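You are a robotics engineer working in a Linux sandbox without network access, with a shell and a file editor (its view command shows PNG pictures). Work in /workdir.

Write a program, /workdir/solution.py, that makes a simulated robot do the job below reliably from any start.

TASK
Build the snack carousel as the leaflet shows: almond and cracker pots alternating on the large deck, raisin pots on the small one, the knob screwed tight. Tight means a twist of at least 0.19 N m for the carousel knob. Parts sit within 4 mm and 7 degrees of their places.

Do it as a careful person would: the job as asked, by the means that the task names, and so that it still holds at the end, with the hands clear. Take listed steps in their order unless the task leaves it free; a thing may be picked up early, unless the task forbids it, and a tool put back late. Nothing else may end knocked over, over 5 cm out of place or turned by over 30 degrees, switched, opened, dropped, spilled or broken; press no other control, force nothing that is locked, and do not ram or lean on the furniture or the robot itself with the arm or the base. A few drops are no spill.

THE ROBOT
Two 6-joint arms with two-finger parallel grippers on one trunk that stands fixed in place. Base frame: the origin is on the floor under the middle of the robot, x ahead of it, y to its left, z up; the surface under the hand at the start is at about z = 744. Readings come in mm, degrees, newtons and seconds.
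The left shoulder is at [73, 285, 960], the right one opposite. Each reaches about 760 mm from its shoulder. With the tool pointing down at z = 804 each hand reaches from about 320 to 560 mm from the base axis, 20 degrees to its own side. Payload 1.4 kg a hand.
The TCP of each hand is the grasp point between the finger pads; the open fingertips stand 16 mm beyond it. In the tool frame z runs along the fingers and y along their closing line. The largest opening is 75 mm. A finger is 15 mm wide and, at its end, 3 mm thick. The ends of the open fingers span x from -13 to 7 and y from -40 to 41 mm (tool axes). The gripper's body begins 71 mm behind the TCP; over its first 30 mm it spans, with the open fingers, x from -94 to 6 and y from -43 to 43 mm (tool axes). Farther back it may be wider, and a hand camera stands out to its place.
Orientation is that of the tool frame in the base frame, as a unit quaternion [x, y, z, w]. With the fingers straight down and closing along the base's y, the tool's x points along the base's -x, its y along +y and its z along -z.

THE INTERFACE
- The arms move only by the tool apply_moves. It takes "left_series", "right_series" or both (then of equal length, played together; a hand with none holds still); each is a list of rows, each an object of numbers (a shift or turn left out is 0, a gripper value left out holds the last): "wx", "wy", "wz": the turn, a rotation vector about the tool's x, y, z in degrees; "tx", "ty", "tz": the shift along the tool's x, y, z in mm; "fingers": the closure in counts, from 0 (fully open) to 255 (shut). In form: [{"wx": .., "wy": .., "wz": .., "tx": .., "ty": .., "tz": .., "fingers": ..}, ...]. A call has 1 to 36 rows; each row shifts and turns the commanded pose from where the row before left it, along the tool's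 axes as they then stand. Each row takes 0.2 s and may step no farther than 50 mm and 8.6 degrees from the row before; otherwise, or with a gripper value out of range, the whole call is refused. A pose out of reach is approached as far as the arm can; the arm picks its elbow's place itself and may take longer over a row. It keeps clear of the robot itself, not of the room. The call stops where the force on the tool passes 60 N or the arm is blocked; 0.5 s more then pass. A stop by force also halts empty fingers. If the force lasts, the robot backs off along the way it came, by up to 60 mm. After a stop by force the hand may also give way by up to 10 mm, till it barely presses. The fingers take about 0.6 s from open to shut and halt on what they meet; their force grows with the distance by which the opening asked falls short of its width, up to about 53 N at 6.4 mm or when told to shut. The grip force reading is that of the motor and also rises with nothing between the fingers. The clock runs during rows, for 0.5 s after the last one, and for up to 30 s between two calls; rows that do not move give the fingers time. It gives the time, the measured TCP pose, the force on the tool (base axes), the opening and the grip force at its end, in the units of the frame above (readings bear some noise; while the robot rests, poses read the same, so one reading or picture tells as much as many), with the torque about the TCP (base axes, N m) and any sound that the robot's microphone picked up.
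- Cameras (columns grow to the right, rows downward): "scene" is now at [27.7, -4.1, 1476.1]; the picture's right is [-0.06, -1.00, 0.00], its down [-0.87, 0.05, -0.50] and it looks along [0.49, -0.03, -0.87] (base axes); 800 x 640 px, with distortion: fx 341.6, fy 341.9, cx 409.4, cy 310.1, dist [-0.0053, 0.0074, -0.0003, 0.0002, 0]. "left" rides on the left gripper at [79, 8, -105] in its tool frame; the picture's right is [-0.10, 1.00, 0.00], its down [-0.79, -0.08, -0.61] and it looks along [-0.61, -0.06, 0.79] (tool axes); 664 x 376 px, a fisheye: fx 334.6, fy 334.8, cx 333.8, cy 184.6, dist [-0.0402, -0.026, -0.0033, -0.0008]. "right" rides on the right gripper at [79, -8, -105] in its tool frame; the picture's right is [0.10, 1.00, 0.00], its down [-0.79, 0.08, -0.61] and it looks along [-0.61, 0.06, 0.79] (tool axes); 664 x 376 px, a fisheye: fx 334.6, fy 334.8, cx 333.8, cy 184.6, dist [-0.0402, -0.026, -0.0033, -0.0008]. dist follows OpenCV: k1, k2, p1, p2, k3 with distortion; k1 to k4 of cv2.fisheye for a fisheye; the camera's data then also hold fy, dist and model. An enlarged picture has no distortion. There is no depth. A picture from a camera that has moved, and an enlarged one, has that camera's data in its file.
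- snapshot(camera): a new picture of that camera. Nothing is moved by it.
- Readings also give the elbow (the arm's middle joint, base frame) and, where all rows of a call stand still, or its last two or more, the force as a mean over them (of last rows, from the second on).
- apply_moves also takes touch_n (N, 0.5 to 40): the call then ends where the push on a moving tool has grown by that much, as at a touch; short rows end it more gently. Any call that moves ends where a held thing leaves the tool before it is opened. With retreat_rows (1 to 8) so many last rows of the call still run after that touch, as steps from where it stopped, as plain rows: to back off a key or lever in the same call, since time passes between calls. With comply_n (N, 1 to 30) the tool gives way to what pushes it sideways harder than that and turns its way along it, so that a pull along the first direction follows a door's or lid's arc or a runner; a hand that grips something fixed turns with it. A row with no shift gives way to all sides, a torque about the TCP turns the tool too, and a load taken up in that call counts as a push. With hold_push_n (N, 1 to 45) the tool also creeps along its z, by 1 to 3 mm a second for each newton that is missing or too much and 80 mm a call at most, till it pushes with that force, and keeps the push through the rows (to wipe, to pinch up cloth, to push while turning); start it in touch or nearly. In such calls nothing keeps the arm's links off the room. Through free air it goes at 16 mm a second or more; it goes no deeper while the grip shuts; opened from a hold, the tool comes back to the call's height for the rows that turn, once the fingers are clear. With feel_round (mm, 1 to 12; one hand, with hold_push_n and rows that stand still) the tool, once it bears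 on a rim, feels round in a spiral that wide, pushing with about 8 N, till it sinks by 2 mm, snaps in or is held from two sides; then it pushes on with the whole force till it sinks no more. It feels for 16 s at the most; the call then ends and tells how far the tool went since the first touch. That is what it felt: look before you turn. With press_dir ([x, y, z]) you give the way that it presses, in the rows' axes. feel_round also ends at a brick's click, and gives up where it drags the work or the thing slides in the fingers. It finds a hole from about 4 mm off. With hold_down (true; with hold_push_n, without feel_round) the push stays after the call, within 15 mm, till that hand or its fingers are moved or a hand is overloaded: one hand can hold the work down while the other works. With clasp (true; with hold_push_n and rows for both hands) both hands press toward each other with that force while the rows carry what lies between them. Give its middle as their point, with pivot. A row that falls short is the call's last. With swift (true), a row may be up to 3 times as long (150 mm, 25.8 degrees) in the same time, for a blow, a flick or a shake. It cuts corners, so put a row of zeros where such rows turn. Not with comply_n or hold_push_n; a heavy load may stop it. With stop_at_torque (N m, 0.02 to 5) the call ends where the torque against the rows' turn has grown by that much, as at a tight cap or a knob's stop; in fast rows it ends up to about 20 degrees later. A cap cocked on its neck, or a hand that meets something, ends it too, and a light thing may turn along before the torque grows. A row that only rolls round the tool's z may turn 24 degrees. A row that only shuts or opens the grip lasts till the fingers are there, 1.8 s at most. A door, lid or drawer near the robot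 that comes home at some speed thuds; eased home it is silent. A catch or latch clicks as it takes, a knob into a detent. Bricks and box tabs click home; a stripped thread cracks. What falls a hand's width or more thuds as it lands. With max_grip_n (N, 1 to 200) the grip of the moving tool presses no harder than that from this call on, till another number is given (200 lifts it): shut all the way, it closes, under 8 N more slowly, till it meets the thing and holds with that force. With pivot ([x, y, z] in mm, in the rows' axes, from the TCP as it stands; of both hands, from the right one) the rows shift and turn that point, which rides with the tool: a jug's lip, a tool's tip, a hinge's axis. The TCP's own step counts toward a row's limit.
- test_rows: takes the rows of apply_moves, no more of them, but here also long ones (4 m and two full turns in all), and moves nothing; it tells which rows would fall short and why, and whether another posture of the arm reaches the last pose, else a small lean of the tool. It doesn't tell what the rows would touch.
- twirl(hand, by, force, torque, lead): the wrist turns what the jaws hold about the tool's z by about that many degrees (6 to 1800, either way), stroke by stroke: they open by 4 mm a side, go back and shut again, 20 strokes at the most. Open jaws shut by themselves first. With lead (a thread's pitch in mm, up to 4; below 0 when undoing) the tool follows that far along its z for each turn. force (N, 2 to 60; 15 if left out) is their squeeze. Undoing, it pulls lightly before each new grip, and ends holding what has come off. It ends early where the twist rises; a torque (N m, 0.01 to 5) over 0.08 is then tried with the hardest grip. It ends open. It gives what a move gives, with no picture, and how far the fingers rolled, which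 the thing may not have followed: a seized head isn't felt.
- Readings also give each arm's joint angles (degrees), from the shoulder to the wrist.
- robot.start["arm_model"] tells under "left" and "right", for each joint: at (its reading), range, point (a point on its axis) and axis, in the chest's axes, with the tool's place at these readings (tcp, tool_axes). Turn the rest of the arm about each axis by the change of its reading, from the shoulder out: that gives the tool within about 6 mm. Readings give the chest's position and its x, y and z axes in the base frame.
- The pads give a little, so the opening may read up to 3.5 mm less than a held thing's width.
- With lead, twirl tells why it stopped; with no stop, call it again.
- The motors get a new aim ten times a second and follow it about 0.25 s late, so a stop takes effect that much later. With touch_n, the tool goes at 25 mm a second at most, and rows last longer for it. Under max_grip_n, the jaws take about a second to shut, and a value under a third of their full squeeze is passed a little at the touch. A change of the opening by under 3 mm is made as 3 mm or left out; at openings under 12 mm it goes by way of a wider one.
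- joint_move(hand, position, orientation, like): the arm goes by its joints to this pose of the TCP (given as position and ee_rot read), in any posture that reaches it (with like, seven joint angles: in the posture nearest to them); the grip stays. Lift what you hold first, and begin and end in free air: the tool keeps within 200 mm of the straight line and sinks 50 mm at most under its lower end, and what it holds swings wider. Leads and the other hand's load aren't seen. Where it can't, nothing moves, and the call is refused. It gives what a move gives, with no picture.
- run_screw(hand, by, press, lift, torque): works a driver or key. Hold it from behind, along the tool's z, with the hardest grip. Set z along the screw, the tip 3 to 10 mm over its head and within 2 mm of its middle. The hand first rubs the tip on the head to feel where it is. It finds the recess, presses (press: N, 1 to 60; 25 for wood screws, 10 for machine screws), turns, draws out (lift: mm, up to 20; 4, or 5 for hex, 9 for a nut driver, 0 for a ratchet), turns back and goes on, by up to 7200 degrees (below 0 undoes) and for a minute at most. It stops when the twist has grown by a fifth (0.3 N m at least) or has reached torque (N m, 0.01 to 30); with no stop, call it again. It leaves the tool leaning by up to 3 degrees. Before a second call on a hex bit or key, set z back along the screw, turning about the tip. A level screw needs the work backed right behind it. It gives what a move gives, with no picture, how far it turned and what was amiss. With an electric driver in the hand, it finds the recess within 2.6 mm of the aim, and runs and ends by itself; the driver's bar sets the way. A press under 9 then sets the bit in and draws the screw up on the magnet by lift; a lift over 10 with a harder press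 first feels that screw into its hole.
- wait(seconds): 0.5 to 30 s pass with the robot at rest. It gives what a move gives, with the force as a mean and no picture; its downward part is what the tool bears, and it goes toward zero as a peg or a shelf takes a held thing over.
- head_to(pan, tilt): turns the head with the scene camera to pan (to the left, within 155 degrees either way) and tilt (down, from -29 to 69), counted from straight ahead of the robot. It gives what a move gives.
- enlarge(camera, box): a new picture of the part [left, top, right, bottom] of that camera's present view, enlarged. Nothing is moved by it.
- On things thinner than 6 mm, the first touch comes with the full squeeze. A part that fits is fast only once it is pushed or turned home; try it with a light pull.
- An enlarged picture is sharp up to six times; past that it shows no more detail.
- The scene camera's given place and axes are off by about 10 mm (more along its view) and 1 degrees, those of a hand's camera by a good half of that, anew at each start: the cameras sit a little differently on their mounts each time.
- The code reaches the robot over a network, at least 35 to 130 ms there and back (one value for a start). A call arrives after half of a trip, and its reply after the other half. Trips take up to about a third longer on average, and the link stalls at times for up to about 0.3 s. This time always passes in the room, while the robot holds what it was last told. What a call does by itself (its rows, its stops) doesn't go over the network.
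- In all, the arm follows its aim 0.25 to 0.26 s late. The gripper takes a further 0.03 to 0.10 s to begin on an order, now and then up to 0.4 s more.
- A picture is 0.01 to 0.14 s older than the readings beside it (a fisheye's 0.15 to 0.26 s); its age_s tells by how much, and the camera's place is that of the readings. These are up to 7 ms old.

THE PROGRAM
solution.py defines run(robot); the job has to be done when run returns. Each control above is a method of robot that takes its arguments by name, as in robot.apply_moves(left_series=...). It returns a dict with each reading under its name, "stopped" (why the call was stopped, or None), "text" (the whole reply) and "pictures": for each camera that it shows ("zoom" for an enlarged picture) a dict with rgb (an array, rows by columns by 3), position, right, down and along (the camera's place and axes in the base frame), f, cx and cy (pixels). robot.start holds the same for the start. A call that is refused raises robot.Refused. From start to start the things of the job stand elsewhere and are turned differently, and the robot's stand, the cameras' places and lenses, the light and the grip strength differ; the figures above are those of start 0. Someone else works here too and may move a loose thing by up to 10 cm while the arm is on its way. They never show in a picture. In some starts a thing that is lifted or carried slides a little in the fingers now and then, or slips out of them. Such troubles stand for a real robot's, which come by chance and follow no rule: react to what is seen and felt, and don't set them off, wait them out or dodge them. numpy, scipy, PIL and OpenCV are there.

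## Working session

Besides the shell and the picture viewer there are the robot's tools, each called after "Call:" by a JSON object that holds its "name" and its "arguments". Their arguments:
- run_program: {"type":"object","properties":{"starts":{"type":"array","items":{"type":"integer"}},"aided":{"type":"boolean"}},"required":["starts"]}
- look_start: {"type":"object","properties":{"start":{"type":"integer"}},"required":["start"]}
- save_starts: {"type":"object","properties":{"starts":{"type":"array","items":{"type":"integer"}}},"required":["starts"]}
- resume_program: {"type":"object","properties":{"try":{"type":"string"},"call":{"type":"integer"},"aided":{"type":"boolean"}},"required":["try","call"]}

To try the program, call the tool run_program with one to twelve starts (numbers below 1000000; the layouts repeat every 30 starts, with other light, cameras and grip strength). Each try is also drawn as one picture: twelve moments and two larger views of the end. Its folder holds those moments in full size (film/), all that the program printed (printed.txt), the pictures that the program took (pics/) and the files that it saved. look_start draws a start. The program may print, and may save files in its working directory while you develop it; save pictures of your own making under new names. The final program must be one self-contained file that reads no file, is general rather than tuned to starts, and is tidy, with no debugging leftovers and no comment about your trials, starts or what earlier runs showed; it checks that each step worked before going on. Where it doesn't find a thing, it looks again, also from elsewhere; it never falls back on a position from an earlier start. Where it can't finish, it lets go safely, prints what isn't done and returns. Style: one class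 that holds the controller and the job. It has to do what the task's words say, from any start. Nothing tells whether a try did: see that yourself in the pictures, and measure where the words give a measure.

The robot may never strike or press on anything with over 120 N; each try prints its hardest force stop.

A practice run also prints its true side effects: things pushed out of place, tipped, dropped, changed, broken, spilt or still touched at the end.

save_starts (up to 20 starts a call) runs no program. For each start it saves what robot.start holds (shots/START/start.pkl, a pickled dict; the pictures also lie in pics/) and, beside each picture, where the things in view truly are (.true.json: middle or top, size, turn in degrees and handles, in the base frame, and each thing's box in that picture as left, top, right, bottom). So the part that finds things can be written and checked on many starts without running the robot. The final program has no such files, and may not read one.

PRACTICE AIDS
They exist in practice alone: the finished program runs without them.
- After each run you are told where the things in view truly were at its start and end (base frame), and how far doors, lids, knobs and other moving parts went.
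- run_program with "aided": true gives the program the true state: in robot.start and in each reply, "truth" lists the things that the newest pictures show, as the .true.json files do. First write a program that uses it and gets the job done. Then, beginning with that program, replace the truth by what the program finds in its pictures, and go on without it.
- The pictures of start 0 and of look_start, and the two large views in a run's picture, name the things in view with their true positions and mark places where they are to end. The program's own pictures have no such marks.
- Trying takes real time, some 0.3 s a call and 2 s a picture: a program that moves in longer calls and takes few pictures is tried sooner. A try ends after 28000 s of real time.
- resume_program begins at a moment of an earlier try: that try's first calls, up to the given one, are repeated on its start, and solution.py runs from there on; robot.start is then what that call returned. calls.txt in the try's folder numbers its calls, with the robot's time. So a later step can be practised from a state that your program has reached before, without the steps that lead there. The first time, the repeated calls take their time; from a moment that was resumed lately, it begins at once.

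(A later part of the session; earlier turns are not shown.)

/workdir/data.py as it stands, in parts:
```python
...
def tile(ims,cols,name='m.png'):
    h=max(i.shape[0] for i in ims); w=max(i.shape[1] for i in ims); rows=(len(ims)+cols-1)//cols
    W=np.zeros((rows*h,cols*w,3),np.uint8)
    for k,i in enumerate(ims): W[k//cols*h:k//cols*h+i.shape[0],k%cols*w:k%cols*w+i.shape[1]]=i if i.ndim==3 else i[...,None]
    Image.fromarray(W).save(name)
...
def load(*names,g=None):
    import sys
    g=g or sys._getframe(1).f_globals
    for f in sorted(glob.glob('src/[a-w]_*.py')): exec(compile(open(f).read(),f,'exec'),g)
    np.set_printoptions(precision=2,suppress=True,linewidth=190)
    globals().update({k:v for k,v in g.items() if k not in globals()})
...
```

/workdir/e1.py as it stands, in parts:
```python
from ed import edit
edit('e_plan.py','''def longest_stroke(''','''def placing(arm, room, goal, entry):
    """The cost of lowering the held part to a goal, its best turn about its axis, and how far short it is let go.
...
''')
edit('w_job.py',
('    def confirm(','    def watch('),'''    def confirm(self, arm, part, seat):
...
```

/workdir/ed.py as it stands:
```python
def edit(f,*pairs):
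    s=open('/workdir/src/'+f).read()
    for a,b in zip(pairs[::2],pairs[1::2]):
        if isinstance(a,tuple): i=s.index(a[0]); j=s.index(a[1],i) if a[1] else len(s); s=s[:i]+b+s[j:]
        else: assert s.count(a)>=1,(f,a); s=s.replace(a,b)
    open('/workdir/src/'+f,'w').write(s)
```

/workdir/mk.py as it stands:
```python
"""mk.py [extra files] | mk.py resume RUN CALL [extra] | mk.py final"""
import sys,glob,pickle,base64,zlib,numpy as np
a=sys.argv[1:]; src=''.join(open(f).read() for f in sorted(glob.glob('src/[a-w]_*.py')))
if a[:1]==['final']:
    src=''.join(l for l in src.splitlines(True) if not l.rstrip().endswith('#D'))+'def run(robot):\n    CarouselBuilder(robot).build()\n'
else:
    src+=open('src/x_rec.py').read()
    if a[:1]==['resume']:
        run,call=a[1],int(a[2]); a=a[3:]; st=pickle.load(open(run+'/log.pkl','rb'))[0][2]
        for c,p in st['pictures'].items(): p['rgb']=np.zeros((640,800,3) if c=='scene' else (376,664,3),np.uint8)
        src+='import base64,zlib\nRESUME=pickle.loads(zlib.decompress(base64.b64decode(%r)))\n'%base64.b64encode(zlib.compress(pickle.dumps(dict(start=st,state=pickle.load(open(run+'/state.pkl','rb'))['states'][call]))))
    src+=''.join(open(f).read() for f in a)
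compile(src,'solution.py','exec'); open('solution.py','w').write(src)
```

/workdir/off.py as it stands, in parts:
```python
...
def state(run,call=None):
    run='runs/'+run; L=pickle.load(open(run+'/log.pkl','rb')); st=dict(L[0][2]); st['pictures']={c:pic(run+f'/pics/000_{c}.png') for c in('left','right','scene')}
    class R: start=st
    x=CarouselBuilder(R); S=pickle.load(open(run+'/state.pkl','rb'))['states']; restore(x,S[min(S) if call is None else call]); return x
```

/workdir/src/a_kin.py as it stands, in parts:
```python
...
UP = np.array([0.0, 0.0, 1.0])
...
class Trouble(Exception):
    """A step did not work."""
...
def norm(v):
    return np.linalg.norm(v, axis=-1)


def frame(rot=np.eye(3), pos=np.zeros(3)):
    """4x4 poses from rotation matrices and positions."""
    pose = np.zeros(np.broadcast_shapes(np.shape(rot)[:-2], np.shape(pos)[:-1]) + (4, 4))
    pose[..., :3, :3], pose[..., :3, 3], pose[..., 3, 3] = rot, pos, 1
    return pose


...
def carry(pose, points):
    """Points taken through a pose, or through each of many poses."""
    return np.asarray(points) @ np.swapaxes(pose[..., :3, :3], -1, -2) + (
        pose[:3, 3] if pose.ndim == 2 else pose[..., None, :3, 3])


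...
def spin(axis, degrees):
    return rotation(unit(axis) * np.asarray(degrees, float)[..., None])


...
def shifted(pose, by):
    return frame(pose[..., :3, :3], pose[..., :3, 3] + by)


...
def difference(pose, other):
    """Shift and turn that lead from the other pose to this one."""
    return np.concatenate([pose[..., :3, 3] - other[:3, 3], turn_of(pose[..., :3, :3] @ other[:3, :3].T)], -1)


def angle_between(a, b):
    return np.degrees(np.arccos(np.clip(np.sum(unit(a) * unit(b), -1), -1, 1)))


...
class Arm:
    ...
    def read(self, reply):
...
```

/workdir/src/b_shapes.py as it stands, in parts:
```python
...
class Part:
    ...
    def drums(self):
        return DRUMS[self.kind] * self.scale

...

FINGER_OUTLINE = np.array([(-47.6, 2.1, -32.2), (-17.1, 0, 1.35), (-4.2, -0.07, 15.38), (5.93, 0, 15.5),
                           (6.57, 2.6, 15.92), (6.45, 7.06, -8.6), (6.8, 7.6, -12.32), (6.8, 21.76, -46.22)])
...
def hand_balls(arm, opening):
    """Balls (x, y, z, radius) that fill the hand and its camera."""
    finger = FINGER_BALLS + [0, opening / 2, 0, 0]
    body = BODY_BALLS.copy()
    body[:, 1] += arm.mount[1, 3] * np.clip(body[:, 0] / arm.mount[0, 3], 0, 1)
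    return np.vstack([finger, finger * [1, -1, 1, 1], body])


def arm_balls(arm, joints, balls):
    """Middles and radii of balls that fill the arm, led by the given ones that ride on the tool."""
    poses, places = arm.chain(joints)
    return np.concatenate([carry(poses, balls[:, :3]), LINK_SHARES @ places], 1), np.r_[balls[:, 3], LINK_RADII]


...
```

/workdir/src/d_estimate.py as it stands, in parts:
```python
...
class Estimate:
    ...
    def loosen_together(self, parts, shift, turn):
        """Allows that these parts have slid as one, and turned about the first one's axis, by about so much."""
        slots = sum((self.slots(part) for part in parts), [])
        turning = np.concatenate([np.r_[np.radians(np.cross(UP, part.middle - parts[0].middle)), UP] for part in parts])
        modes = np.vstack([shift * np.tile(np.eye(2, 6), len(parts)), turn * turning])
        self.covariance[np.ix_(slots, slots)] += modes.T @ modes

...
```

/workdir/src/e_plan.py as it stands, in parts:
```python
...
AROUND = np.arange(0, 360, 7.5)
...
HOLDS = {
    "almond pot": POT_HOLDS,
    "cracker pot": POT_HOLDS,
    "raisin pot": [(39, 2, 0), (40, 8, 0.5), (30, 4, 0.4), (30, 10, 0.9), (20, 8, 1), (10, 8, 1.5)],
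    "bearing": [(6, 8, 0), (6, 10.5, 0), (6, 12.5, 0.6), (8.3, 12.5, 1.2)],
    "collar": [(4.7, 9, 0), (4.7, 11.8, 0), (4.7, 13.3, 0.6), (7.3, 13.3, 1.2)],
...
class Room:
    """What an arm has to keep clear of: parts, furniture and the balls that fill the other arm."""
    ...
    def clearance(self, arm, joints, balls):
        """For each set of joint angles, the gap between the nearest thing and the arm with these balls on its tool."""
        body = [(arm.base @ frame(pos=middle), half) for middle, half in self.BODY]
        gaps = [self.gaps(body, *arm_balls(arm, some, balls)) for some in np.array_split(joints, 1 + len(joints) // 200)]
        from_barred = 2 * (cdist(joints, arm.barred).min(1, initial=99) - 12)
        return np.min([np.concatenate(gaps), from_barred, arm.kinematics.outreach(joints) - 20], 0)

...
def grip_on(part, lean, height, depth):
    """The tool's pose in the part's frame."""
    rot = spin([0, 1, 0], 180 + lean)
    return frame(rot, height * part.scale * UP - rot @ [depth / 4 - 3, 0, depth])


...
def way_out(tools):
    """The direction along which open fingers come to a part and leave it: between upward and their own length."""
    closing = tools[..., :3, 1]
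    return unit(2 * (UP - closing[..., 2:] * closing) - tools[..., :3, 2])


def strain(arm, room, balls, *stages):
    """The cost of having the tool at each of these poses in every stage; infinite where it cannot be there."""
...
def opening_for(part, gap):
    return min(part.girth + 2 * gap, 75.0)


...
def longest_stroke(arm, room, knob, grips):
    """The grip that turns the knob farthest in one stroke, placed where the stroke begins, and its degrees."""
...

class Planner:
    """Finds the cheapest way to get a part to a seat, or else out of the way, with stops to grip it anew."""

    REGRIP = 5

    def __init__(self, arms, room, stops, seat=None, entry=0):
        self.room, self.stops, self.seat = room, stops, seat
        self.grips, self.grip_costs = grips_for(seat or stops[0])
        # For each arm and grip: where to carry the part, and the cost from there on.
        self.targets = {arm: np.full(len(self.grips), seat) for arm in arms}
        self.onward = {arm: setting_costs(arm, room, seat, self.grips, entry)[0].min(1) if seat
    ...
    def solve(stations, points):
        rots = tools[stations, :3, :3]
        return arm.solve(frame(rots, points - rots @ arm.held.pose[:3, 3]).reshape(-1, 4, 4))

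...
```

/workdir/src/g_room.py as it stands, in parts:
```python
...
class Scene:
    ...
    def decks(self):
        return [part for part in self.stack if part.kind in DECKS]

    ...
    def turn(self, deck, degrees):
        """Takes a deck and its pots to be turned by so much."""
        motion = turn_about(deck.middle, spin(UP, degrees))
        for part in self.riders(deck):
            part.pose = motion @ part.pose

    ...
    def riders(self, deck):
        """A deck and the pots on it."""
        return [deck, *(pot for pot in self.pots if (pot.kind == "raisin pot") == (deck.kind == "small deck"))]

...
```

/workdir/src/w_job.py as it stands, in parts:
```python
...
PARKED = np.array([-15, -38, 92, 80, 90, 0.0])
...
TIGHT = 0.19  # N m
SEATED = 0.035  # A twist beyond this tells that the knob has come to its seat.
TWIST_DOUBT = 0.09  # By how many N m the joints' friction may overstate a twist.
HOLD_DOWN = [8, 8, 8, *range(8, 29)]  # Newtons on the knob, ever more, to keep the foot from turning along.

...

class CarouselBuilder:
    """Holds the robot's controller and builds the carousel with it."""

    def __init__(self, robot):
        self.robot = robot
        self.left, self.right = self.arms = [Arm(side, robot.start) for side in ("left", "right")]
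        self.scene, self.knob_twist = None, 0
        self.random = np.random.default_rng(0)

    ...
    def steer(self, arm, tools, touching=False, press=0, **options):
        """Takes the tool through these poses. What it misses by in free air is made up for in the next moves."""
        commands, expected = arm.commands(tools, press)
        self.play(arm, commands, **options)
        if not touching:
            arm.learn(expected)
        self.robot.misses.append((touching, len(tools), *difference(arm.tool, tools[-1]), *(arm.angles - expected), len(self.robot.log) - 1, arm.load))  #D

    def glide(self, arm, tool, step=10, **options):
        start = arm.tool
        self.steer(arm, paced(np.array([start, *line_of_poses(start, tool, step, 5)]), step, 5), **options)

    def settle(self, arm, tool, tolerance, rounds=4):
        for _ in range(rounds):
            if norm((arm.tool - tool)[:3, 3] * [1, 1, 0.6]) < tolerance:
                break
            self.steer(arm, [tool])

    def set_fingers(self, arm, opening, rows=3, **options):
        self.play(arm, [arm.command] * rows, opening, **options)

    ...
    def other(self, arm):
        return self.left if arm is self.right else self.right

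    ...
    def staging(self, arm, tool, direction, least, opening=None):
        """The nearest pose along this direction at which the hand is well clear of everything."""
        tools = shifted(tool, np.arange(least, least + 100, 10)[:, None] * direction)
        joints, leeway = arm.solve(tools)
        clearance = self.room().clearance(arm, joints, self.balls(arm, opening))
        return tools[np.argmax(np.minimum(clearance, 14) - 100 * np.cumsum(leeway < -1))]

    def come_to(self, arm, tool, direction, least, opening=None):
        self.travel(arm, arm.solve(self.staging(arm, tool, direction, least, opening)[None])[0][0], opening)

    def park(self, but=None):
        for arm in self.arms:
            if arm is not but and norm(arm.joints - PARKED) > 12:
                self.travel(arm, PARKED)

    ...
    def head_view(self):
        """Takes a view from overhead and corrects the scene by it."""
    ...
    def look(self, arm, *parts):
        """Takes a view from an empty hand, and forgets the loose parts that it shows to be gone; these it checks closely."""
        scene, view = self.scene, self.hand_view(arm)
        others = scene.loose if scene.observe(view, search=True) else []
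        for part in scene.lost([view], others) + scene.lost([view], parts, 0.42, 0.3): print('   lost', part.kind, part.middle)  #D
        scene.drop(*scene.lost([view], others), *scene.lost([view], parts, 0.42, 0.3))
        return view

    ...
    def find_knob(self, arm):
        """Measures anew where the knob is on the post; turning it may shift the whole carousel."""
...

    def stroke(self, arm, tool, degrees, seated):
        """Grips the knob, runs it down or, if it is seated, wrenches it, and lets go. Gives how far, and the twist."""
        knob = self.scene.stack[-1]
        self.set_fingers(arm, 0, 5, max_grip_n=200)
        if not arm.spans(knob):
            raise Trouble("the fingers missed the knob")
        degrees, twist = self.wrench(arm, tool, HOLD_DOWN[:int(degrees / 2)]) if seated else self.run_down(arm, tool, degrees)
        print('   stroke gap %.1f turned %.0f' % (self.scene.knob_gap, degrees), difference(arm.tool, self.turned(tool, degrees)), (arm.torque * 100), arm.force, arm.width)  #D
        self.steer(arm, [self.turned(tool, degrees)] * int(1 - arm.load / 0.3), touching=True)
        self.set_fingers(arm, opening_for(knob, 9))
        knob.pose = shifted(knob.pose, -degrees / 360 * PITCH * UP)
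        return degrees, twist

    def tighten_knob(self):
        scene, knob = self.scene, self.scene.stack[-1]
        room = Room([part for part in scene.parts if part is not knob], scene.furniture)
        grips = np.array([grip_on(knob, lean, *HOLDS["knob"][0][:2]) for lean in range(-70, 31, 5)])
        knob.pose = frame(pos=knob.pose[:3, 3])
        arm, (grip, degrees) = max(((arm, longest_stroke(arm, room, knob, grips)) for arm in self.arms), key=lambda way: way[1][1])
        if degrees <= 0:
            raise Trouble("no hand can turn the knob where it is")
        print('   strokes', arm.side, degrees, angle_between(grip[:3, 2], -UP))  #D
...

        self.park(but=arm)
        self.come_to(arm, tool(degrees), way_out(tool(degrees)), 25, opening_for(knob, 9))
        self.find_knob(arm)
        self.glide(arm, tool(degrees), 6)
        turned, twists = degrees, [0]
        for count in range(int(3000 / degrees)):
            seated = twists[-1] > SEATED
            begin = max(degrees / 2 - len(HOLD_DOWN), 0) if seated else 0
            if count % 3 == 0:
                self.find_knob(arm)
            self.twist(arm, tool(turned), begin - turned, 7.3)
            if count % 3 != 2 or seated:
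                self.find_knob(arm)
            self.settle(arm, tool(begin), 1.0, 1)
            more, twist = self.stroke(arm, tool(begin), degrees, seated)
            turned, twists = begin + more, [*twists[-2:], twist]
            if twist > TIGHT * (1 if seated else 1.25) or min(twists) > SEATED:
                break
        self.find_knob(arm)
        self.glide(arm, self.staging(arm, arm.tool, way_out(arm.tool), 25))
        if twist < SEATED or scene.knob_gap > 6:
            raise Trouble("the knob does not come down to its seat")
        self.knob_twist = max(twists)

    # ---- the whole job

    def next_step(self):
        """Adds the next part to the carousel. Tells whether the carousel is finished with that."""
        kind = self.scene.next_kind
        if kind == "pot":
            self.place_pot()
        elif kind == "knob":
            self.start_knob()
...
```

```bash
cd /workdir && export OMP_NUM_THREADS=1 OPENBLAS_NUM_THREADS=1 && cat off.py | head -30 && python3 - <<'E'
from ed import edit
edit('e_plan.py','''

class Planner:''','''

def pressing_pose(arm, room, deck):
    """The handiest pose in which shut fingers rest on a deck between two of its rings, or None."""
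    spots = carry(deck.pose, deck.drums[2:, :3] * [-1.2, -1.2, 1])
    turns = itertools.product(AROUND[::2], range(20, 70, 10), AROUND[::4])
    poses = frame(Rotation.from_euler("ZYZ", np.array([*turns]) + [0, 180, 0], degrees=True).as_matrix()) @ frame(pos=-FINGERTIP)
    tools = (frame(pos=spots)[:, None] @ poses).reshape(-1, 4, 4)
    stages = [shifted(tools, height * UP) for height in (9, 35, 70)]
    costs = strain(arm, room, hand_balls(arm, 0) + [0, 0, 0, 3], *stages) + 2 * tools[:, 2, 2] + np.abs(tools[:, 2, 1])
    return tools[costs.argmin()] if np.isfinite(costs.min()) else None


class Planner:''')
edit('b_shapes.py','FINGER_OUTLINE = ','FINGERTIP = np.array([0.5, 0, 16])\nFINGER_OUTLINE = ')
E
python3 mk.py
cat > th.py <<'E'
from off import *
import sys,glob,pickle,time,os
seen=set()
for r in sorted(glob.glob('runs/0[23]*'),reverse=True):
    n=int(r.split('start')[1])
    if n%30 in seen or not os.path.exists(r+'/state.pkl') or n%2!=int(sys.argv[1]): continue
    st=pickle.load(open(r+'/state.pkl','rb'))['states']; c=max(st)
    if len(st[c]['stack'])<8 or len(st[c]['pots'])<9: continue
    try: x=state(r,c)
    except Exception as e: print(r,e); continue
    seen.add(n%30); S=x.scene; knob=S.stack[-1]; knob.pose=frame(pos=knob.pose[:3,3])
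    room=Room([p for p in S.parts if p is not knob],S.furniture)
    grips=np.array([grip_on(knob,lean,*HOLDS["knob"][0][:2]) for lean in range(-70,31,5)])
    arm,(grip,degrees)=max(((arm,longest_stroke(arm,room,knob,grips)) for arm in x.arms),key=lambda w:w[1][1]); h=x.other(arm)
    out=[]; t=time.time()
    for begin in 0,degrees/2-17,degrees-34:
        J=arm.solve(frame(spin(UP,-(begin+np.array([0,17,34]))),knob.pose[:3,3])@grip)[0]; M,R=arm_balls(arm,J,hand_balls(arm,55)); o=''
        for a in range(4):
            S.turn(S.decks[-1],30); T=pressing_pose(h,Room(S.parts,S.furniture,(),(M.reshape(-1,3),np.tile(R,3))),S.decks[-1])
            o+=' --' if T is None else ' %2.0f'%angle_between(T[:3,2],-UP)
        out.append(o)
    print(n%30,knob.pose[:2,3],arm.side,degrees,'%.0f'%angle_between(grip[:3,2],-UP),' |'.join(out),'%.1fs'%((time.time()-t)/12),flush=True)
E
(python3 th.py 0 > mk/th0.txt 2>&1 & python3 th.py 1 > mk/th1.txt 2>&1; wait); cat mk/th0.txt mk/th1.txt
```

```text
"""offline helper: x=state(run,call)"""
from data import *; load()
import time
exec(open('src/x_rec.py').read())
def state(run,call=None):
    run='runs/'+run; L=pickle.load(open(run+'/log.pkl','rb')); st=dict(L[0][2]); st['pictures']={c:pic(run+f'/pics/000_{c}.png') for c in('left','right','scene')}
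    class R: start=st
    x=CarouselBuilder(R); S=pickle.load(open(run+'/state.pkl','rb'))['states']; restore(x,S[min(S) if call is None else call]); return x
runs/033_start70 [Errno 2] No such file or directory: 'runs/runs/033_start70/log.pkl'
runs/033_start164 [Errno 2] No such file or directory: 'runs/runs/033_start164/log.pkl'
runs/033_start160 [Errno 2] No such file or directory: 'runs/runs/033_start160/log.pkl'
runs/033_start142 [Errno 2] No such file or directory: 'runs/runs/033_start142/log.pkl'
runs/031_start40 [Errno 2] No such file or directory: 'runs/runs/031_start40/log.pkl'
runs/029_start148 [Errno 2] No such file or directory: 'runs/runs/029_start148/log.pkl'
runs/029_start144 [Errno 2] No such file or directory: 'runs/runs/029_start144/log.pkl'
runs/029_start138 [Errno 2] No such file or directory: 'runs/runs/029_start138/log.pkl'
runs/028_start134 [Errno 2] No such file or directory: 'runs/runs/028_start134/log.pkl'
runs/028_start132 [Errno 2] No such file or directory: 'runs/runs/028_start132/log.pkl'
runs/028_start128 [Errno 2] No such file or directory: 'runs/runs/028_start128/log.pkl'
runs/027_start140 [Errno 2] No such file or directory: 'runs/runs/027_start140/log.pkl'
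runs/027_start124 [Errno 2] No such file or directory: 'runs/runs/027_start124/log.pkl'
runs/027_start122 [Errno 2] No such file or directory: 'runs/runs/027_start122/log.pkl'
runs/024_start96 [Errno 2] No such file or directory: 'runs/runs/024_start96/log.pkl'
runs/024_start82 [Errno 2] No such file or directory: 'runs/runs/024_start82/log.pkl'
runs/024_start40 [Errno 2] No such file or directory: 'runs/runs/024_start40/log.pkl'
Traceback (most recent call last):
  File "/workdir/th.py", line 7, in <module>
    st=pickle.load(open(r+'/state.pkl','rb'))['states']; c=max(st)
                                                           ~~~^^^^
ValueError: max() iterable argument is empty
runs/033_start201 [Errno 2] No such file or directory: 'runs/runs/033_start201/log.pkl'
runs/033_start199 [Errno 2] No such file or directory: 'runs/runs/033_start199/log.pkl'
runs/033_start163 [Errno 2] No such file or directory: 'runs/runs/033_start163/log.pkl'
runs/033_start155 [Errno 2] No such file or directory: 'runs/runs/033_start155/log.pkl'
runs/032_start171 [Errno 2] No such file or directory: 'runs/runs/032_start171/log.pkl'
runs/031_start171 [Errno 2] No such file or directory: 'runs/runs/031_start171/log.pkl'
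runs/029_start149 [Errno 2] No such file or directory: 'runs/runs/029_start149/log.pkl'
runs/029_start147 [Errno 2] No such file or directory: 'runs/runs/029_start147/log.pkl'
runs/029_start145 [Errno 2] No such file or directory: 'runs/runs/029_start145/log.pkl'
runs/029_start141 [Errno 2] No such file or directory: 'runs/runs/029_start141/log.pkl'
runs/029_start137 [Errno 2] No such file or directory: 'runs/runs/029_start137/log.pkl'
runs/028_start135 [Errno 2] No such file or directory: 'runs/runs/028_start135/log.pkl'
runs/028_start133 [Errno 2] No such file or directory: 'runs/runs/028_start133/log.pkl'
runs/028_start131 [Errno 2] No such file or directory: 'runs/runs/028_start131/log.pkl'
runs/028_start129 [Errno 2] No such file or directory: 'runs/runs/028_start129/log.pkl'
runs/028_start121 [Errno 2] No such file or directory: 'runs/runs/028_start121/log.pkl'
runs/027_start143 [Errno 2] No such file or directory: 'runs/runs/027_start143/log.pkl'
runs/027_start139 [Errno 2] No such file or directory: 'runs/runs/027_start139/log.pkl'
runs/027_start127 [Errno 2] No such file or directory: 'runs/runs/027_start127/log.pkl'
runs/027_start123 [Errno 2] No such file or directory: 'runs/runs/027_start123/log.pkl'
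runs/024_start35 [Errno 2] No such file or directory: 'runs/runs/024_start35/log.pkl'
```

```bash
cd /workdir && export OMP_NUM_THREADS=1 OPENBLAS_NUM_THREADS=1 && sed -i 's/x=state(r,c)/x=state(r[5:],c)/; s/; c=max(st)$/\n    if not st: continue\n    c=max(st)/' th.py && (timeout 550 python3 th.py 0 > mk/th0.txt 2>&1 & timeout 550 python3 th.py 1 > mk/th1.txt 2>&1; wait); cat mk/th0.txt mk/th1.txt
```

```text
10 [601.9 -18.5] left 112.5 70  -- -- -- -- | -- -- -- -- | -- -- -- -- 0.1s
14 [469.8  52.6] left 150.0 25  -- -- -- -- | -- -- -- -- | -- -- -- -- 0.1s
22 [512.1  44. ] left 135.0 50  -- -- -- -- | -- -- -- -- | 60 -- -- -- 0.1s
28 [479.6  30.9] left 142.5 30  -- -- -- -- | -- -- -- -- | -- -- -- -- 0.1s
24 [528.7 -37.2] right 135.0 60  -- -- -- -- | -- -- -- -- | -- -- -- -- 0.1s
18 [463.8  25.9] left 150.0 30  -- -- -- -- | -- -- -- -- | -- -- -- -- 0.1s
12 [445.3 -39.8] right 150.0 25  -- -- -- -- | -- -- -- -- | -- -- -- -- 0.1s
8 [537.4  80.7] left 127.5 45  -- -- -- -- | -- -- -- -- | -- -- -- -- 0.1s
20 [551.8  92.9] left 135.0 55  -- -- -- -- | -- -- -- -- | -- -- -- -- 0.1s
4 [496.1  10. ] right 135.0 45  -- -- -- -- | -- -- -- -- | -- -- -- -- 0.1s
2 [505.3 -26.9] left 127.5 55  -- -- -- -- | -- -- -- -- | -- -- -- -- 0.1s
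6 [534.4  45.3] left 135.0 50  -- -- -- -- | -- -- -- -- | -- -- -- -- 0.1s
26 [519.6 -32.3] right 135.0 50  -- -- -- -- | -- -- -- -- | -- -- -- -- 0.1s
16 [465.6  27.2] left 142.5 35  -- -- -- -- | -- -- -- -- | -- -- -- -- 0.1s
0 [464.6  20.9] left 150.0 35  -- -- -- -- | -- -- -- -- | -- -- -- -- 0.1s
21 [464.5 -14.3] right 150.0 25  -- -- -- -- | -- -- -- -- | -- -- -- -- 0.1s
19 [443.2 -16.9] left 142.5 35  -- -- -- -- | -- -- -- -- | -- -- -- -- 0.1s
13 [515.7  33.4] left 135.0 60  -- -- -- -- | -- -- -- -- | -- -- -- -- 0.1s
5 [465.9  11. ] right 150.0 55  -- -- -- -- | -- -- -- -- | -- -- -- -- 0.1s
29 [ 465.9 -108. ] right 150.0 10  -- -- -- -- | -- -- -- -- | -- -- -- -- 0.1s
27 [529.4 -90.9] right 150.0 50  -- -- -- -- | -- -- -- -- | -- -- -- -- 0.1s
25 [562.1  39. ] left 120.0 60  -- -- -- -- | -- -- -- -- | -- -- -- -- 0.1s
17 [465.2  22.5] left 142.5 45  -- -- -- -- | -- -- -- -- | -- -- -- -- 0.1s
15 [479.5 -52.3] right 150.0 25  -- -- -- -- | -- -- -- -- | -- -- -- -- 0.1s
11 [512.9  -1.4] left 127.5 55  -- -- -- -- | -- -- -- -- | -- -- -- -- 0.1s
9 [485.8   5.9] right 135.0 45  -- -- -- -- | -- -- -- -- | -- -- -- -- 0.1s
1 [488.4  -6.8] left 135.0 50  -- -- -- -- | -- -- -- -- | -- -- -- -- 0.1s
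23 [476.9  76.2] left 142.5 25  -- -- -- -- | -- -- -- -- | -- -- -- -- 0.1s
7 [528.7 -23.4] right 135.0 55  -- -- -- -- | -- -- -- -- | -- -- -- -- 0.1s
3 [532.4  69.2] left 127.5 45  -- -- -- -- | -- -- -- -- | -- -- -- -- 0.1s
```

```bash
cd /workdir && export OMP_NUM_THREADS=1 OPENBLAS_NUM_THREADS=1; grep -h -o "stopped in row [0-9]* ([a-z]* hand): [^;]*" runs/*/printed.txt | sed 's/.*hand): //' | cut -c1-60 | sort | uniq -c | sort -rn | head; cat > th.py <<'E'
from off import *
import sys,glob,pickle,time,os
seen=set()
def cands(spots,leans):
    turns=itertools.product(AROUND[::2],leans,AROUND[::4])
    poses=frame(Rotation.from_euler("ZYZ",np.array([*turns])+[0,180,0],degrees=True).as_matrix())@frame(pos=-FINGERTIP)
    return (frame(pos=spots)[:,None]@poses).reshape(-1,4,4)
for r in sorted(glob.glob('runs/0[23]*'),reverse=True):
    n=int(r.split('start')[1])
    if n%30 in seen or not os.path.exists(r+'/state.pkl') or n%30 not in eval(sys.argv[1]): continue
    st=pickle.load(open(r+'/state.pkl','rb'))['states']
    if not st: continue
    c=max(st)
    if len(st[c]['stack'])<8 or len(st[c]['pots'])<9: continue
    x=state(r[5:],c)
    seen.add(n%30); S=x.scene; knob=S.stack[-1]; knob.pose=frame(pos=knob.pose[:3,3])
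    room=Room([p for p in S.parts if p is not knob],S.furniture); full=Room(S.parts,S.furniture)
    grips=np.array([grip_on(knob,lean,*HOLDS["knob"][0][:2]) for lean in range(-70,31,5)])
    arm,(grip,degrees)=max(((arm,longest_stroke(arm,room,knob,grips)) for arm in x.arms),key=lambda w:w[1][1]); h=x.other(arm)
    print(n%30,knob.pose[:2,3],arm.side,degrees,'%.0f'%angle_between(grip[:3,2],-UP))
    for name in 'small','lid','large':
      rows=[[],[],[]]
      for a in range(3):
        d=S.decks[-1 if name=='small' else 0]; S.turn(d,40 if name=='small' else 20)
        spots={'small':lambda:carry(d.pose,d.drums[2:,:3]*[-1.2,-1.2,1]),'lid':lambda:carry(d.pose,d.drums[2:,:3]*[1.2,1.2,1]+60*S.scale*UP),'large':lambda:carry(d.pose@frame(spin(UP,30)),d.drums[2:,:3]*[1.3,1.3,1])}[name]()
        T=cands(spots,range(20,90,10)); B=hand_balls(h,0); cost=strain(h,full,B+[0,0,0,2],shifted(T,7*UP)); T=T[cost<6]
        Mh,Rh=arm_balls(h,h.solve(T)[0],B)
        for row,begin in zip(rows,(0,degrees/2-17,degrees-34)):
            if not len(T): row.append('  -----'); continue
            J=arm.solve(frame(spin(UP,-(begin+np.array([0,17,34]))),knob.pose[:3,3])@grip)[0]; M,R=arm_balls(arm,J,hand_balls(arm,50)); M=M.reshape(-1,3); R=np.tile(R,3)
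            g=np.array([(cdist(m,M)-R-Rh[:,None]).min() for m in Mh]); lean=angle_between(T[:,:3,2],-UP); ok=g>25
            row.append('%4.0f/%2.0f'%(g.max(),lean[ok].min() if ok.any() else 0))
      print('   %-6s'%name,' |'.join(''.join(r) for r in rows),flush=True)
E
(timeout 550 python3 th.py "(10,14,22,24)" > mk/th0.txt 2>&1 & timeout 550 python3 th.py "(19,29,21,3)" > mk/th1.txt 2>&1; wait); cat mk/th0.txt mk/th1.txt
```

```text
    115 the torque grew by the amount asked
     37 the held thing left the tool
      8 the arm was blocked
      4 the arm was blocked (hand on something outside)
      3 the arm was blocked (forearm on something outside)
      2 the force on the tool changed by as much as was asked
      2 the arm was blocked (arm near the other arm)
      1 the force on the tool passed its limit at 60 N (the readings
      1 it sank and bears again, or is held from two sides
10 [601.9 -18.5] left 112.5 70
   small    72/50  70/50  46/60 |  71/30  71/40  72/40 |  72/20  78/30  71/20
   lid      87/40  98/40  97/40 |  97/20  97/30  98/30 | 100/20  99/20 103/20
   large   141/30 143/40 128/30 | 151/20 152/20 152/20 | 154/20 157/20 152/20
14 [469.8  52.6] left 150.0 25
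   small    70/40  77/40  72/40 |  76/30  76/30  71/30 |  77/30  75/30  81/20
   lid     102/30 103/30 100/30 | 100/20 103/20 106/20 | 109/20 104/20 108/20
   large   143/20 146/20 143/20 | 158/20 154/20 156/20 | 159/20 163/20 160/20
22 [512.1  44. ] left 135.0 50
   small    80/40  79/50  83/50 |  81/20  86/40  80/20 |  89/20  80/20  83/20
   lid     110/30 109/40 112/40 | 117/20 110/20 114/20 | 118/20 118/20 113/20
   large   145/20 153/20 153/20 | 171/20 169/20 169/20 | 173/20 174/20 177/20
24 [528.7 -37.2] right 135.0 60
   small    74/30  79/20  72/20 |  76/40  72/30  72/30 |  71/60  73/50  72/60
   lid     108/20 103/20 104/20 | 100/20  99/20 100/20 |  99/50 101/40  98/50
   large   155/20 160/20 158/20 | 154/20 154/20 154/20 | 124/30 129/30 132/30
21 [464.5 -14.3] right 150.0 25
   small    75/30  80/20  72/30 |  74/30  70/30  77/30 |  69/40  71/40  76/40
   lid     109/20 104/20 105/20 | 108/20 103/20 100/20 |  97/30 100/30 100/30
   large   156/20 160/20 159/20 | 154/20 152/20 157/20 | 142/20 147/20 144/20
19 [443.2 -16.9] left 142.5 35
   small    81/40  80/40  83/50 |  81/20  87/20  87/30 |  91/20  85/20  83/20
   lid     112/30 110/30 113/30 | 118/20 121/20 115/20 | 118/20 122/20 118/20
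   large   148/20 142/20 148/20 | 171/20 174/20 171/20 | 178/20 174/20 178/20
29 [ 465.9 -108. ] right 150.0 10
   small    83/30  77/30  85/30 |  76/30  76/40  81/40 |  78/30  86/40  77/30
   lid     118/30 113/20 112/20 | 107/30 111/20 108/20 | 114/20 112/20 110/20
   large   167/20 170/20 170/20 | 163/20 164/20 163/20 | 164/20 165/20 163/20
3 [532.4  69.2] left 127.5 45
   small    67/50  68/50  69/50 |  72/40  69/30  69/30 |  76/30  69/20  73/20
   lid      94/50  98/40  95/40 |  95/20  98/30  97/30 | 106/20 100/30 101/30
   large   149/20 148/20 147/20 | 148/20 148/20 148/20 | 151/20 154/20 153/20
```

```bash
cd /workdir && export OMP_NUM_THREADS=1 OPENBLAS_NUM_THREADS=1 && python3 - <<'E'
from ed import edit
edit('e_plan.py','stages = [shifted(tools, height * UP) for height in (9, 35, 70)]','stages = [shifted(tools, 10 * UP - distance * tools[:, :3, 2]) for distance in (0, 25, 50)]')
s=open('th.py').read(); i=s.index("    print(n%30,knob")
open('th2.py','w').write(s[:i]+'''    out=[]; t=time.time()
    for begin in degrees/2-17,:
        J=arm.solve(frame(spin(UP,-(begin+np.array([0,17,34]))),knob.pose[:3,3])@grip)[0]; M,R=arm_balls(arm,J,hand_balls(arm,55)); o=''
        for a in range(8):
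            S.turn(S.decks[-1],15); rm=Room(S.parts,S.furniture,(),(M.reshape(-1,3),np.tile(R,3))); T=pressing_pose(h,rm,S.decks[-1])
            o+='    --   ' if T is None else ' %2.0f/%2.0f/%2.0f'%(angle_between(T[:3,2],-UP),h.solve(T[None])[1][0],rm.clearance(h,h.solve(shifted(T,12*UP)[None])[0],hand_balls(h,0))[0])
        out.append(o)
    print('%2d'%(n%30),knob.pose[:2,3].round(),arm.side[0],'%.0f'%angle_between(grip[:3,2],-UP),' |'.join(out),'%.1fs'%((time.time()-t)/8),flush=True)
''')
E
python3 mk.py; (timeout 550 python3 th2.py "range(0,30,2)" > mk/th0.txt 2>&1 & timeout 550 python3 th2.py "range(1,30,2)" > mk/th1.txt 2>&1; wait); cat mk/th0.txt mk/th1.txt; grep -l "near the other arm" runs/*/printed.txt
```

```text
10 [602. -18.] l 70  60/29/ 9 50/25/ 8 50/22/ 7 60/21/10 60/18/ 7 60/14/ 4    --    60/23/ 7 0.1s
14 [470.  53.] l 25  50/19/ 9 50/15/10 50/12/ 9 60/31/ 9 50/18/ 7 50/19/ 8 50/40/ 8 50/32/ 8 0.1s
22 [512.  44.] l 50  40/24/10 50/36/ 9 50/28/10 50/15/11 50/12/ 9 50/34/ 8 50/30/10 40/27/ 9 0.1s
28 [480.  31.] l 30  50/25/ 8 50/25/ 8 60/33/ 9 50/21/ 7 50/36/ 7 50/39/ 9 50/38/ 9 50/28/ 9 0.1s
24 [529. -37.] r 60  60/40/ 8 60/15/ 9 60/18/10 50/20/ 8 50/20/ 8 50/23/ 9 50/25/ 8 50/30/ 7 0.1s
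18 [464.  26.] l 30  60/43/ 9 50/19/ 7 50/36/ 7 50/32/ 8 50/19/ 9 50/16/11 50/12/11 50/ 8/11 0.1s
12 [445. -40.] r 25  50/17/ 8 50/20/11 50/23/10 50/35/ 9 50/43/ 9 50/45/ 9 50/34/ 9 50/18/ 9 0.1s
 8 [537.  81.] l 45  60/35/ 8 60/35/10 50/22/ 6 50/20/ 6 60/28/ 8 60/15/ 9 60/11/ 8 60/14/ 8 0.1s
20 [552.  93.] l 55  60/33/10 50/23/ 9 40/14/10 50/23/11 50/20/11 50/16/ 9 60/18/10 60/32/ 7 0.1s
 4 [496.  10.] r 45  50/35/ 7 60/44/ 9 50/16/ 8 50/19/ 9 50/22/10 50/25/10 50/42/ 9 50/38/10 0.1s
 2 [505. -27.] l 55  50/32/ 7 50/28/ 7 50/26/ 7 60/24/10 60/22/10 60/20/ 7 50/29/ 7 50/30/ 8 0.1s
 6 [534.  45.] l 50  60/32/ 9 60/20/ 9 60/17/ 9 60/13/ 8 60/17/ 8 60/37/ 8 60/37/10 60/38/ 9 0.1s
26 [520. -32.] r 50  50/19/10 50/31/ 9 50/33/11 50/35/11 50/32/ 9 50/21/ 7 60/43/ 8 50/15/ 9 0.1s
16 [466.  27.] l 35  50/43/11 50/42/10 40/22/ 7 40/19/ 9 50/28/ 9 50/13/11 50/11/11 50/45/ 9 0.1s
 0 [465.  21.] l 35  50/24/ 7 50/32/ 7 50/18/ 9 50/15/ 9 60/33/ 9 60/42/ 9 60/44/10 50/36/ 6 0.1s
21 [464. -14.] r 25  60/29/10 50/16/ 8 50/20/10 50/23/ 8 50/35/ 8 50/39/ 7 50/21/ 8 50/27/ 8 0.1s
19 [443. -17.] l 35  40/37/ 8 40/34/10 40/33/10 40/30/10 40/15/10 40/10/11 50/25/10 50/44/11 0.1s
13 [516.  33.] l 60  50/12/ 9 60/15/10 50/32/ 7 50/28/ 9 50/33/11 50/37/ 9 50/29/ 9 50/16/10 0.1s
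 5 [466.  11.] r 55  50/44/10 50/41/ 8 50/22/ 9 50/25/11 40/15/10 40/19/ 9 50/45/ 9 50/42/11 0.1s
29 [ 466. -108.] r 10  50/28/ 9 50/35/ 8 50/37/11 50/38/11 50/39/10 50/27/10 50/ 9/ 9 50/25/ 9 0.1s
27 [529. -91.] r 50  60/ 8/ 5 60/13/ 7 60/16/ 8 60/29/ 9 50/21/ 6 50/18/ 6 60/34/10 60/12/ 9 0.1s
25 [562.  39.] l 60  60/38/ 8 50/28/ 6 60/34/ 8 60/25/ 8 60/ 9/ 9 60/ 4/ 8 60/19/ 5 60/33/ 7 0.1s
17 [465.  23.] l 45  40/18/10 40/11/ 9 50/24/ 9 50/37/ 9 50/45/11 40/35/ 9 40/33/ 9 40/22/10 0.1s
15 [480. -52.] r 25  50/19/ 7 60/41/ 8 60/43/ 9 60/44/ 9 60/45/ 7 60/27/ 8 50/12/ 8 50/16/ 9 0.1s
11 [513.  -1.] l 55  50/35/ 8 50/31/ 9 50/37/11 50/35/10 40/10/ 8 50/21/10 50/17/ 8 60/45/ 9 0.1s
 9 [486.   6.] r 45  40/29/ 8 40/31/ 8 50/37/ 9 50/16/10 50/19/11 50/31/ 9 40/12/10 40/26/ 8 0.1s
 1 [488.  -7.] l 50  50/24/ 9 50/21/ 7 60/43/10 50/38/ 8 50/41/10 50/44/ 9 50/29/10 40/14/ 8 0.1s
23 [477.  76.] l 25  50/38/ 9 50/29/ 9 50/16/10 50/12/10 60/26/10 50/28/ 7 50/30/ 9 50/40/ 9 0.1s
 7 [529. -23.] r 55  50/21/ 7 50/27/ 7 50/26/ 8 60/37/10 60/18/ 8 60/12/ 8 60/16/10 50/17/ 7 0.1s
 3 [532.  69.] l 45  60/28/ 7 60/15/ 9 60/11/ 8 60/11/ 7 60/36/ 8 50/23/ 6 50/24/ 6 50/20/ 6 0.1s
runs/016_start0/printed.txt
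```

```bash
cd /workdir && export OMP_NUM_THREADS=1 OPENBLAS_NUM_THREADS=1 && sed -n '/^def route/,/^def /p' src/e_plan.py && python3 - <<'E'
from ed import edit
edit('e_plan.py',('def pressing_pose','class Planner'),'''def pressing_pose(arm, room, deck):
    """The handiest pose, in a deck's frame, in which shut fingers rest on it between two of its rings."""
    turns = np.array(list(itertools.product(AROUND[::2], range(210, 255, 5), AROUND[::4])))
    poses = frame(Rotation.from_euler("ZYZ", turns, degrees=True).as_matrix()) @ frame(pos=-FINGERTIP)
    poses = (frame(pos=deck.drums[2:, :3] * [-1.2, -1.2, 1])[:, None] @ poses).reshape(-1, 4, 4)
    stages = [shifted(deck.pose @ poses @ frame(pos=-distance * UP), 10 * UP) for distance in (0, 25, 50)]
    costs = strain(arm, room, hand_balls(arm, 0) + [0, 0, 0, 3], *stages) + 2 * poses[:, 2, 2] + np.abs(poses[:, 2, 1])
    if np.isinf(costs.min()):
        raise Trouble(f"there is no room for a hand on the {deck.kind}")
    return poses[costs.argmin()]


''')
edit('w_job.py',
'HOLD_DOWN = [8, 8, 8, *range(8, 29)]','HOLD_DOWN = [8, 8, 8, *range(8, 18), 18, 18, 18, 18]',
('    def tighten_knob','    # ---- the whole job'),'''    def reach_knob(self, arm, grip):
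        """Brings the open fingers round the knob."""
        knob = self.scene.stack[-1]
        tool = shifted(grip, knob.pose[:3, 3])
        self.come_to(arm, tool, way_out(tool), 25, opening_for(knob, 9))
        self.find_knob(arm)
        self.glide(arm, shifted(grip, knob.pose[:3, 3]), 6)

    def leave_knob(self, arm):
        self.find_knob(arm)
        self.glide(arm, self.staging(arm, arm.tool, way_out(arm.tool), 25))

    def screw_down(self, arm, grips, degrees):
        """Turns the knob, in strokes of so many degrees, until it is on its seat. `grips` has a grip for each degree."""
        knob, turned, twist = self.scene.stack[-1], degrees, 0
        self.park(but=arm)
        self.reach_knob(arm, grips(degrees))
        for count in range(int(3000 / degrees)):
            seated = twist > SEATED
            begin = max(degrees / 2 - len(HOLD_DOWN), 0) if seated else 0
            if count % 3 == 0:
                self.find_knob(arm)
            self.twist(arm, shifted(grips(turned), knob.pose[:3, 3]), begin - turned, 7.3)
            if count % 3 != 2 or seated:
                self.find_knob(arm)
            more, twist = self.stroke(arm, grips(begin), degrees, seated)
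            turned = begin + more
            if twist > (SEATED if seated else SURELY_TIGHT):
                break
        self.leave_knob(arm)
        if twist < SEATED or self.scene.knob_gap > 6:
            raise Trouble("the knob does not come down to its seat")
        self.knob_twist = max(self.knob_twist, twist)

    def hold_down(self, arm, others):
        """Presses shut fingers on the small deck, clear of these poses of the other hand. Gives the tool's pose."""
        scene, other, deck = self.scene, self.other(arm), self.scene.decks[-1]
        middles, radii = arm_balls(other, other.solve(others)[0], hand_balls(other, opening_for(scene.stack[-1], 9)))
        rest = pressing_pose(arm, Room(scene.parts, scene.furniture, balls=(np.vstack(middles), np.tile(radii, len(others)))), deck)
        tool = deck.pose @ rest
        self.come_to(arm, shifted(tool, 10 * UP), -tool[:3, 2], 40, 0)
        scene.estimate.loosen_together(scene.riders(deck), 0, 3)
        self.look(arm)
        tool = deck.pose @ rest
        self.glide(arm, shifted(tool, 10 * UP), 6)
        self.glide(arm, shifted(tool, 2 * UP), 3, touching=True)
        self.steer(arm, [shifted(tool, 2 * UP)] * 6, touching=True, press=14)
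        print('   pressing lean %.0f' % angle_between(tool[:3, 2], -UP), difference(arm.tool, tool), arm.force, difference(arm.command, arm.reading))  #D
        if abs(arm.tool[2, 3] - tool[2, 3]) > 14:
            raise Trouble("the fingers do not rest on the small deck")
        return tool

    def wrench_with_both_hands(self, arm, grip):
        """Wrenches the seated knob while the other hand holds the carousel down, so that its foot does not turn along."""
        helper, knob, degrees = self.other(arm), self.scene.stack[-1], 2 * len(HOLD_DOWN)
        self.park()
        self.head_view()
        tools = self.turned(shifted(grip, knob.pose[:3, 3]), np.linspace(0, degrees, 3))
        rest = self.hold_down(helper, np.vstack([tools, shifted(tools, 35 * way_out(tools))]))
        self.reach_knob(arm, grip)
        self.find_knob(arm)
        self.knob_twist = max(self.knob_twist, self.stroke(arm, grip, degrees, seated=True)[1])
        self.leave_knob(arm)
        self.park(but=helper)
        self.steer(helper, [shifted(rest, 2 * UP)] * 6, touching=True)
        self.glide(helper, shifted(rest, 12 * UP), 5, touching=True)
        self.glide(helper, self.staging(helper, helper.tool, -rest[:3, 2], 40))

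    def tighten_knob(self):
        scene, knob = self.scene, self.scene.stack[-1]
        room = Room([part for part in scene.parts if part is not knob], scene.furniture)
        grips = np.array([grip_on(knob, lean, *HOLDS["knob"][0][:2]) for lean in range(-70, 31, 5)])
        knob.pose = frame(pos=knob.pose[:3, 3])
        arm, (grip, degrees) = max(((arm, longest_stroke(arm, room, knob, grips)) for arm in self.arms), key=lambda way: way[1][1])
        if degrees < 2 * len(HOLD_DOWN):
            raise Trouble("no hand can turn the knob where it is")
        print('   strokes', arm.side, degrees, angle_between(grip[:3, 2], -UP))  #D
        self.screw_down(arm, grip, degrees)
        if self.knob_twist < SURELY_TIGHT:
            self.wrench_with_both_hands(arm, clockwise(degrees / 2 - len(HOLD_DOWN)) @ grip)

''',
'''    def screw_down(self, arm, grips, degrees):
        """Turns the knob, in strokes of so many degrees, until it is on its seat. `grips` has a grip for each degree."""''',
'''    def screw_down(self, arm, grip, degrees):
        """Turns the knob onto its seat, in strokes of so many degrees that begin at this grip."""''',
'grips(degrees)','clockwise(degrees) @ grip','grips(turned)','clockwise(turned) @ grip','grips(begin)','clockwise(begin) @ grip',
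'begin = max(degrees / 2 - len(HOLD_DOWN), 0) if seated else 0','begin = degrees / 2 - len(HOLD_DOWN) if seated else 0',
'''    def stroke(self, arm, tool, degrees, seated):''','''    def stroke(self, arm, grip, degrees, seated):''',
'''        knob = self.scene.stack[-1]
        self.set_fingers(arm, 0, 5, max_grip_n=200)''','''        knob = self.scene.stack[-1]
        tool = shifted(grip, knob.pose[:3, 3])
        self.settle(arm, tool, 1.0, 1)
        self.set_fingers(arm, 0, 5, max_grip_n=200)''',
'HOLD_DOWN[:int(degrees / 2)]','HOLD_DOWN',
'SEATED = ','SURELY_TIGHT = 1.25 * TIGHT\nSEATED = ',
'''class CarouselBuilder:''','''def clockwise(degrees):
    return frame(spin(-UP, degrees))


class CarouselBuilder:''')
E
cat > src/x15.py <<'E'
_w=CarouselBuilder.wrench
def w(s,arm,tool,p):
    global TIGHT
    two=norm(s.other(arm).joints-PARKED)>12
    if two: TIGHT=0.35
    r=_w(s,arm,tool,p); TIGHT=0.19; print('WRENCH two',two,r,difference(arm.command,arm.reading)); return r
CarouselBuilder.wrench=w
SURELY_TIGHT=0.5
E
python3 - <<'E'
import pickle
for r in '033_start199','033_start160','033_start70': print(r,sorted(pickle.load(open('/workdir/runs/%s/state.pkl'%r,'rb'))['states'])[-3:])
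E
sed -n 1,200p mock2.py | cut -c1-220
```

```text
def route(arm, room, balls, goal):
    """Joint angles along a short, clear way from where the arm is to the goal; None if there is none."""
    ends = np.stack([arm.joints, goal])
    tools = arm.chain(ends)[0]
    end_gaps = room.clearance(arm, ends, balls)
    low, high = arm.kinematics.limits.T + arm.errors[6:12]

    def via(poses):
        return np.clip(arm.solve(poses)[0], low + 3, high - 3)

    inward = unit((arm.kinematics.base - tools[:, :3, 3]) * [1, 1, 0])
    dodges = np.array(list(itertools.product(itertools.product((0, 30, 70, 120, 180), (0, 60, 130)), repeat=2)))
    detours = [via(shifted(tools, dodge[:, :1] * UP + dodge[:, 1:] * inward)) for dodge in dodges[norm(dodges).sum(1).argsort()]]
    random = np.random.default_rng(0)
    for first, last in [via(shifted(tools, random.normal([-20, 0, 80], 45, (2, 3)))) for _ in range(60)]:
        detours.append([first, (first + last) / 2 + random.normal([0, -15, 0, 0, 0, 0], 10).clip(-20, 20), last])
    choices = [(low_way(arm, room, balls, ends), 10)] if arm.held else []
    choices += [(detour, 22) for detour in detours]
    best, best_slack = None, -np.inf
    for detour, gap in choices:
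        corners = [ends[0], *np.clip(detour, low + 2, high - 2), ends[1]]
        path = np.vstack([np.linspace(a, b, 2 + int(norm((b - a) * [1, 1, 0.8, 0.5, 0.4, 0.25]))) for a, b in zip(corners, corners[1:])])
        gone = np.r_[0, np.cumsum(norm(np.diff(arm.chain(path)[0][:, :3, 3], axis=0)))]
        wanted = np.minimum(np.minimum(end_gaps[0] + 0.15 * gone, end_gaps[1] + 0.15 * (gone[-1] - gone)) - 3, gap)
        slack = np.min(room.clearance(arm, path, balls) - wanted)
        if slack > best_slack:
            best, best_slack = path, slack
        if slack > 0:
            break
    if arm.held and gap > 10 or best_slack < 0: print('   route gap', gap, 'slack %.1f' % best_slack, end_gaps)  #D
    return best if best_slack > -8 else None


def paced(poses, step, step_degrees):
033_start199 [572, 603, 799]
033_start160 [584, 618, 818]
033_start70 [599, 635, 842]
"""mock2.py RUN [call]: whole job on the surveyed scene, perfect robot, no vision"""
import sys; from off import *
import mock
class M(mock.Mock):
    def __init__(s,x):
        s.x=x; s.g=globals(); s.start=x.robot.start; s.s={k:v for k,v in s.start.items() if k!='pictures'}; s.n=s.t=0
        s.K={a.side:a.kinematics for a in x.arms}; s.T={a.side:a.command for a in x.arms}
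        for a in x.arms: s.apply_moves(**{a.side+'_series':[dict.fromkeys(('tx','ty','tz','wx','wy','wz'),0)]})
    def joint_move(s,**k): return s.out()
    def apply_moves(s,**k):
        mock.Mock.apply_moves(s,**k); s.n-=1
        for a in s.x.arms:
            h=a.side; q=s.K[h].solve(s.T[h][None])[0]; q=q[0]+np.pad(a.GIVE*(s.K[h].torques(q,a.load)-s.K[h].torques(q,0))[0],1); T=s.K[h].chain(q[None])[0][0]
            s.s[h+'_position']=list(T[:3,3]); s.s[h+'_ee_rot']=list(Rotation.from_matrix(T[:3,:3]).as_quat()); s.s[h+'_joint angles']=list(np.insert(q,2,0))
        return s.out()
def go(run,call=None):
    x=state(run,call); m=M(x); x.robot=Rec(m); x.robot.keep=lambda x:0; x.survey=lambda*a:0
    for a in x.arms: a.drift=0
    Arm.spans=lambda a,p:True; Estimate.observe=lambda*a,**k:True
    blank=View(x.robot.start['pictures']['left'],x.left); blank.blocked[:]=1
    x.hand_view=x.look=lambda*a:blank; x.confirm=x.look_again=x.find_knob=lambda*a:0; x.head_view=lambda:blank
    def check(arm,base):
        n=len(x.watch(arm))
        if n<2: print('FEW VIEWS',arm.held.kind,n)
        return True
    x.check_hold=check
    peck=x.peck; x.peck=lambda a,r,o,t=False:peck(a,r,o,t)*(norm(o)<5.4)
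    def stroke(arm,tool,deg,p):
        x.scene.stack[-1].pose=shifted(x.scene.stack[-1].pose,-8*UP); CarouselBuilder.stroke(x,arm,tool,deg,p); return deg,.3
    x.stroke=stroke
    t=time.time(); x.build(); print('MOCK',run,m.n,'calls %.0f s, cpu %.0f'%(m.t,time.time()-t))
if __name__=='__main__': go(sys.argv[1],*map(int,sys.argv[2:]))
```

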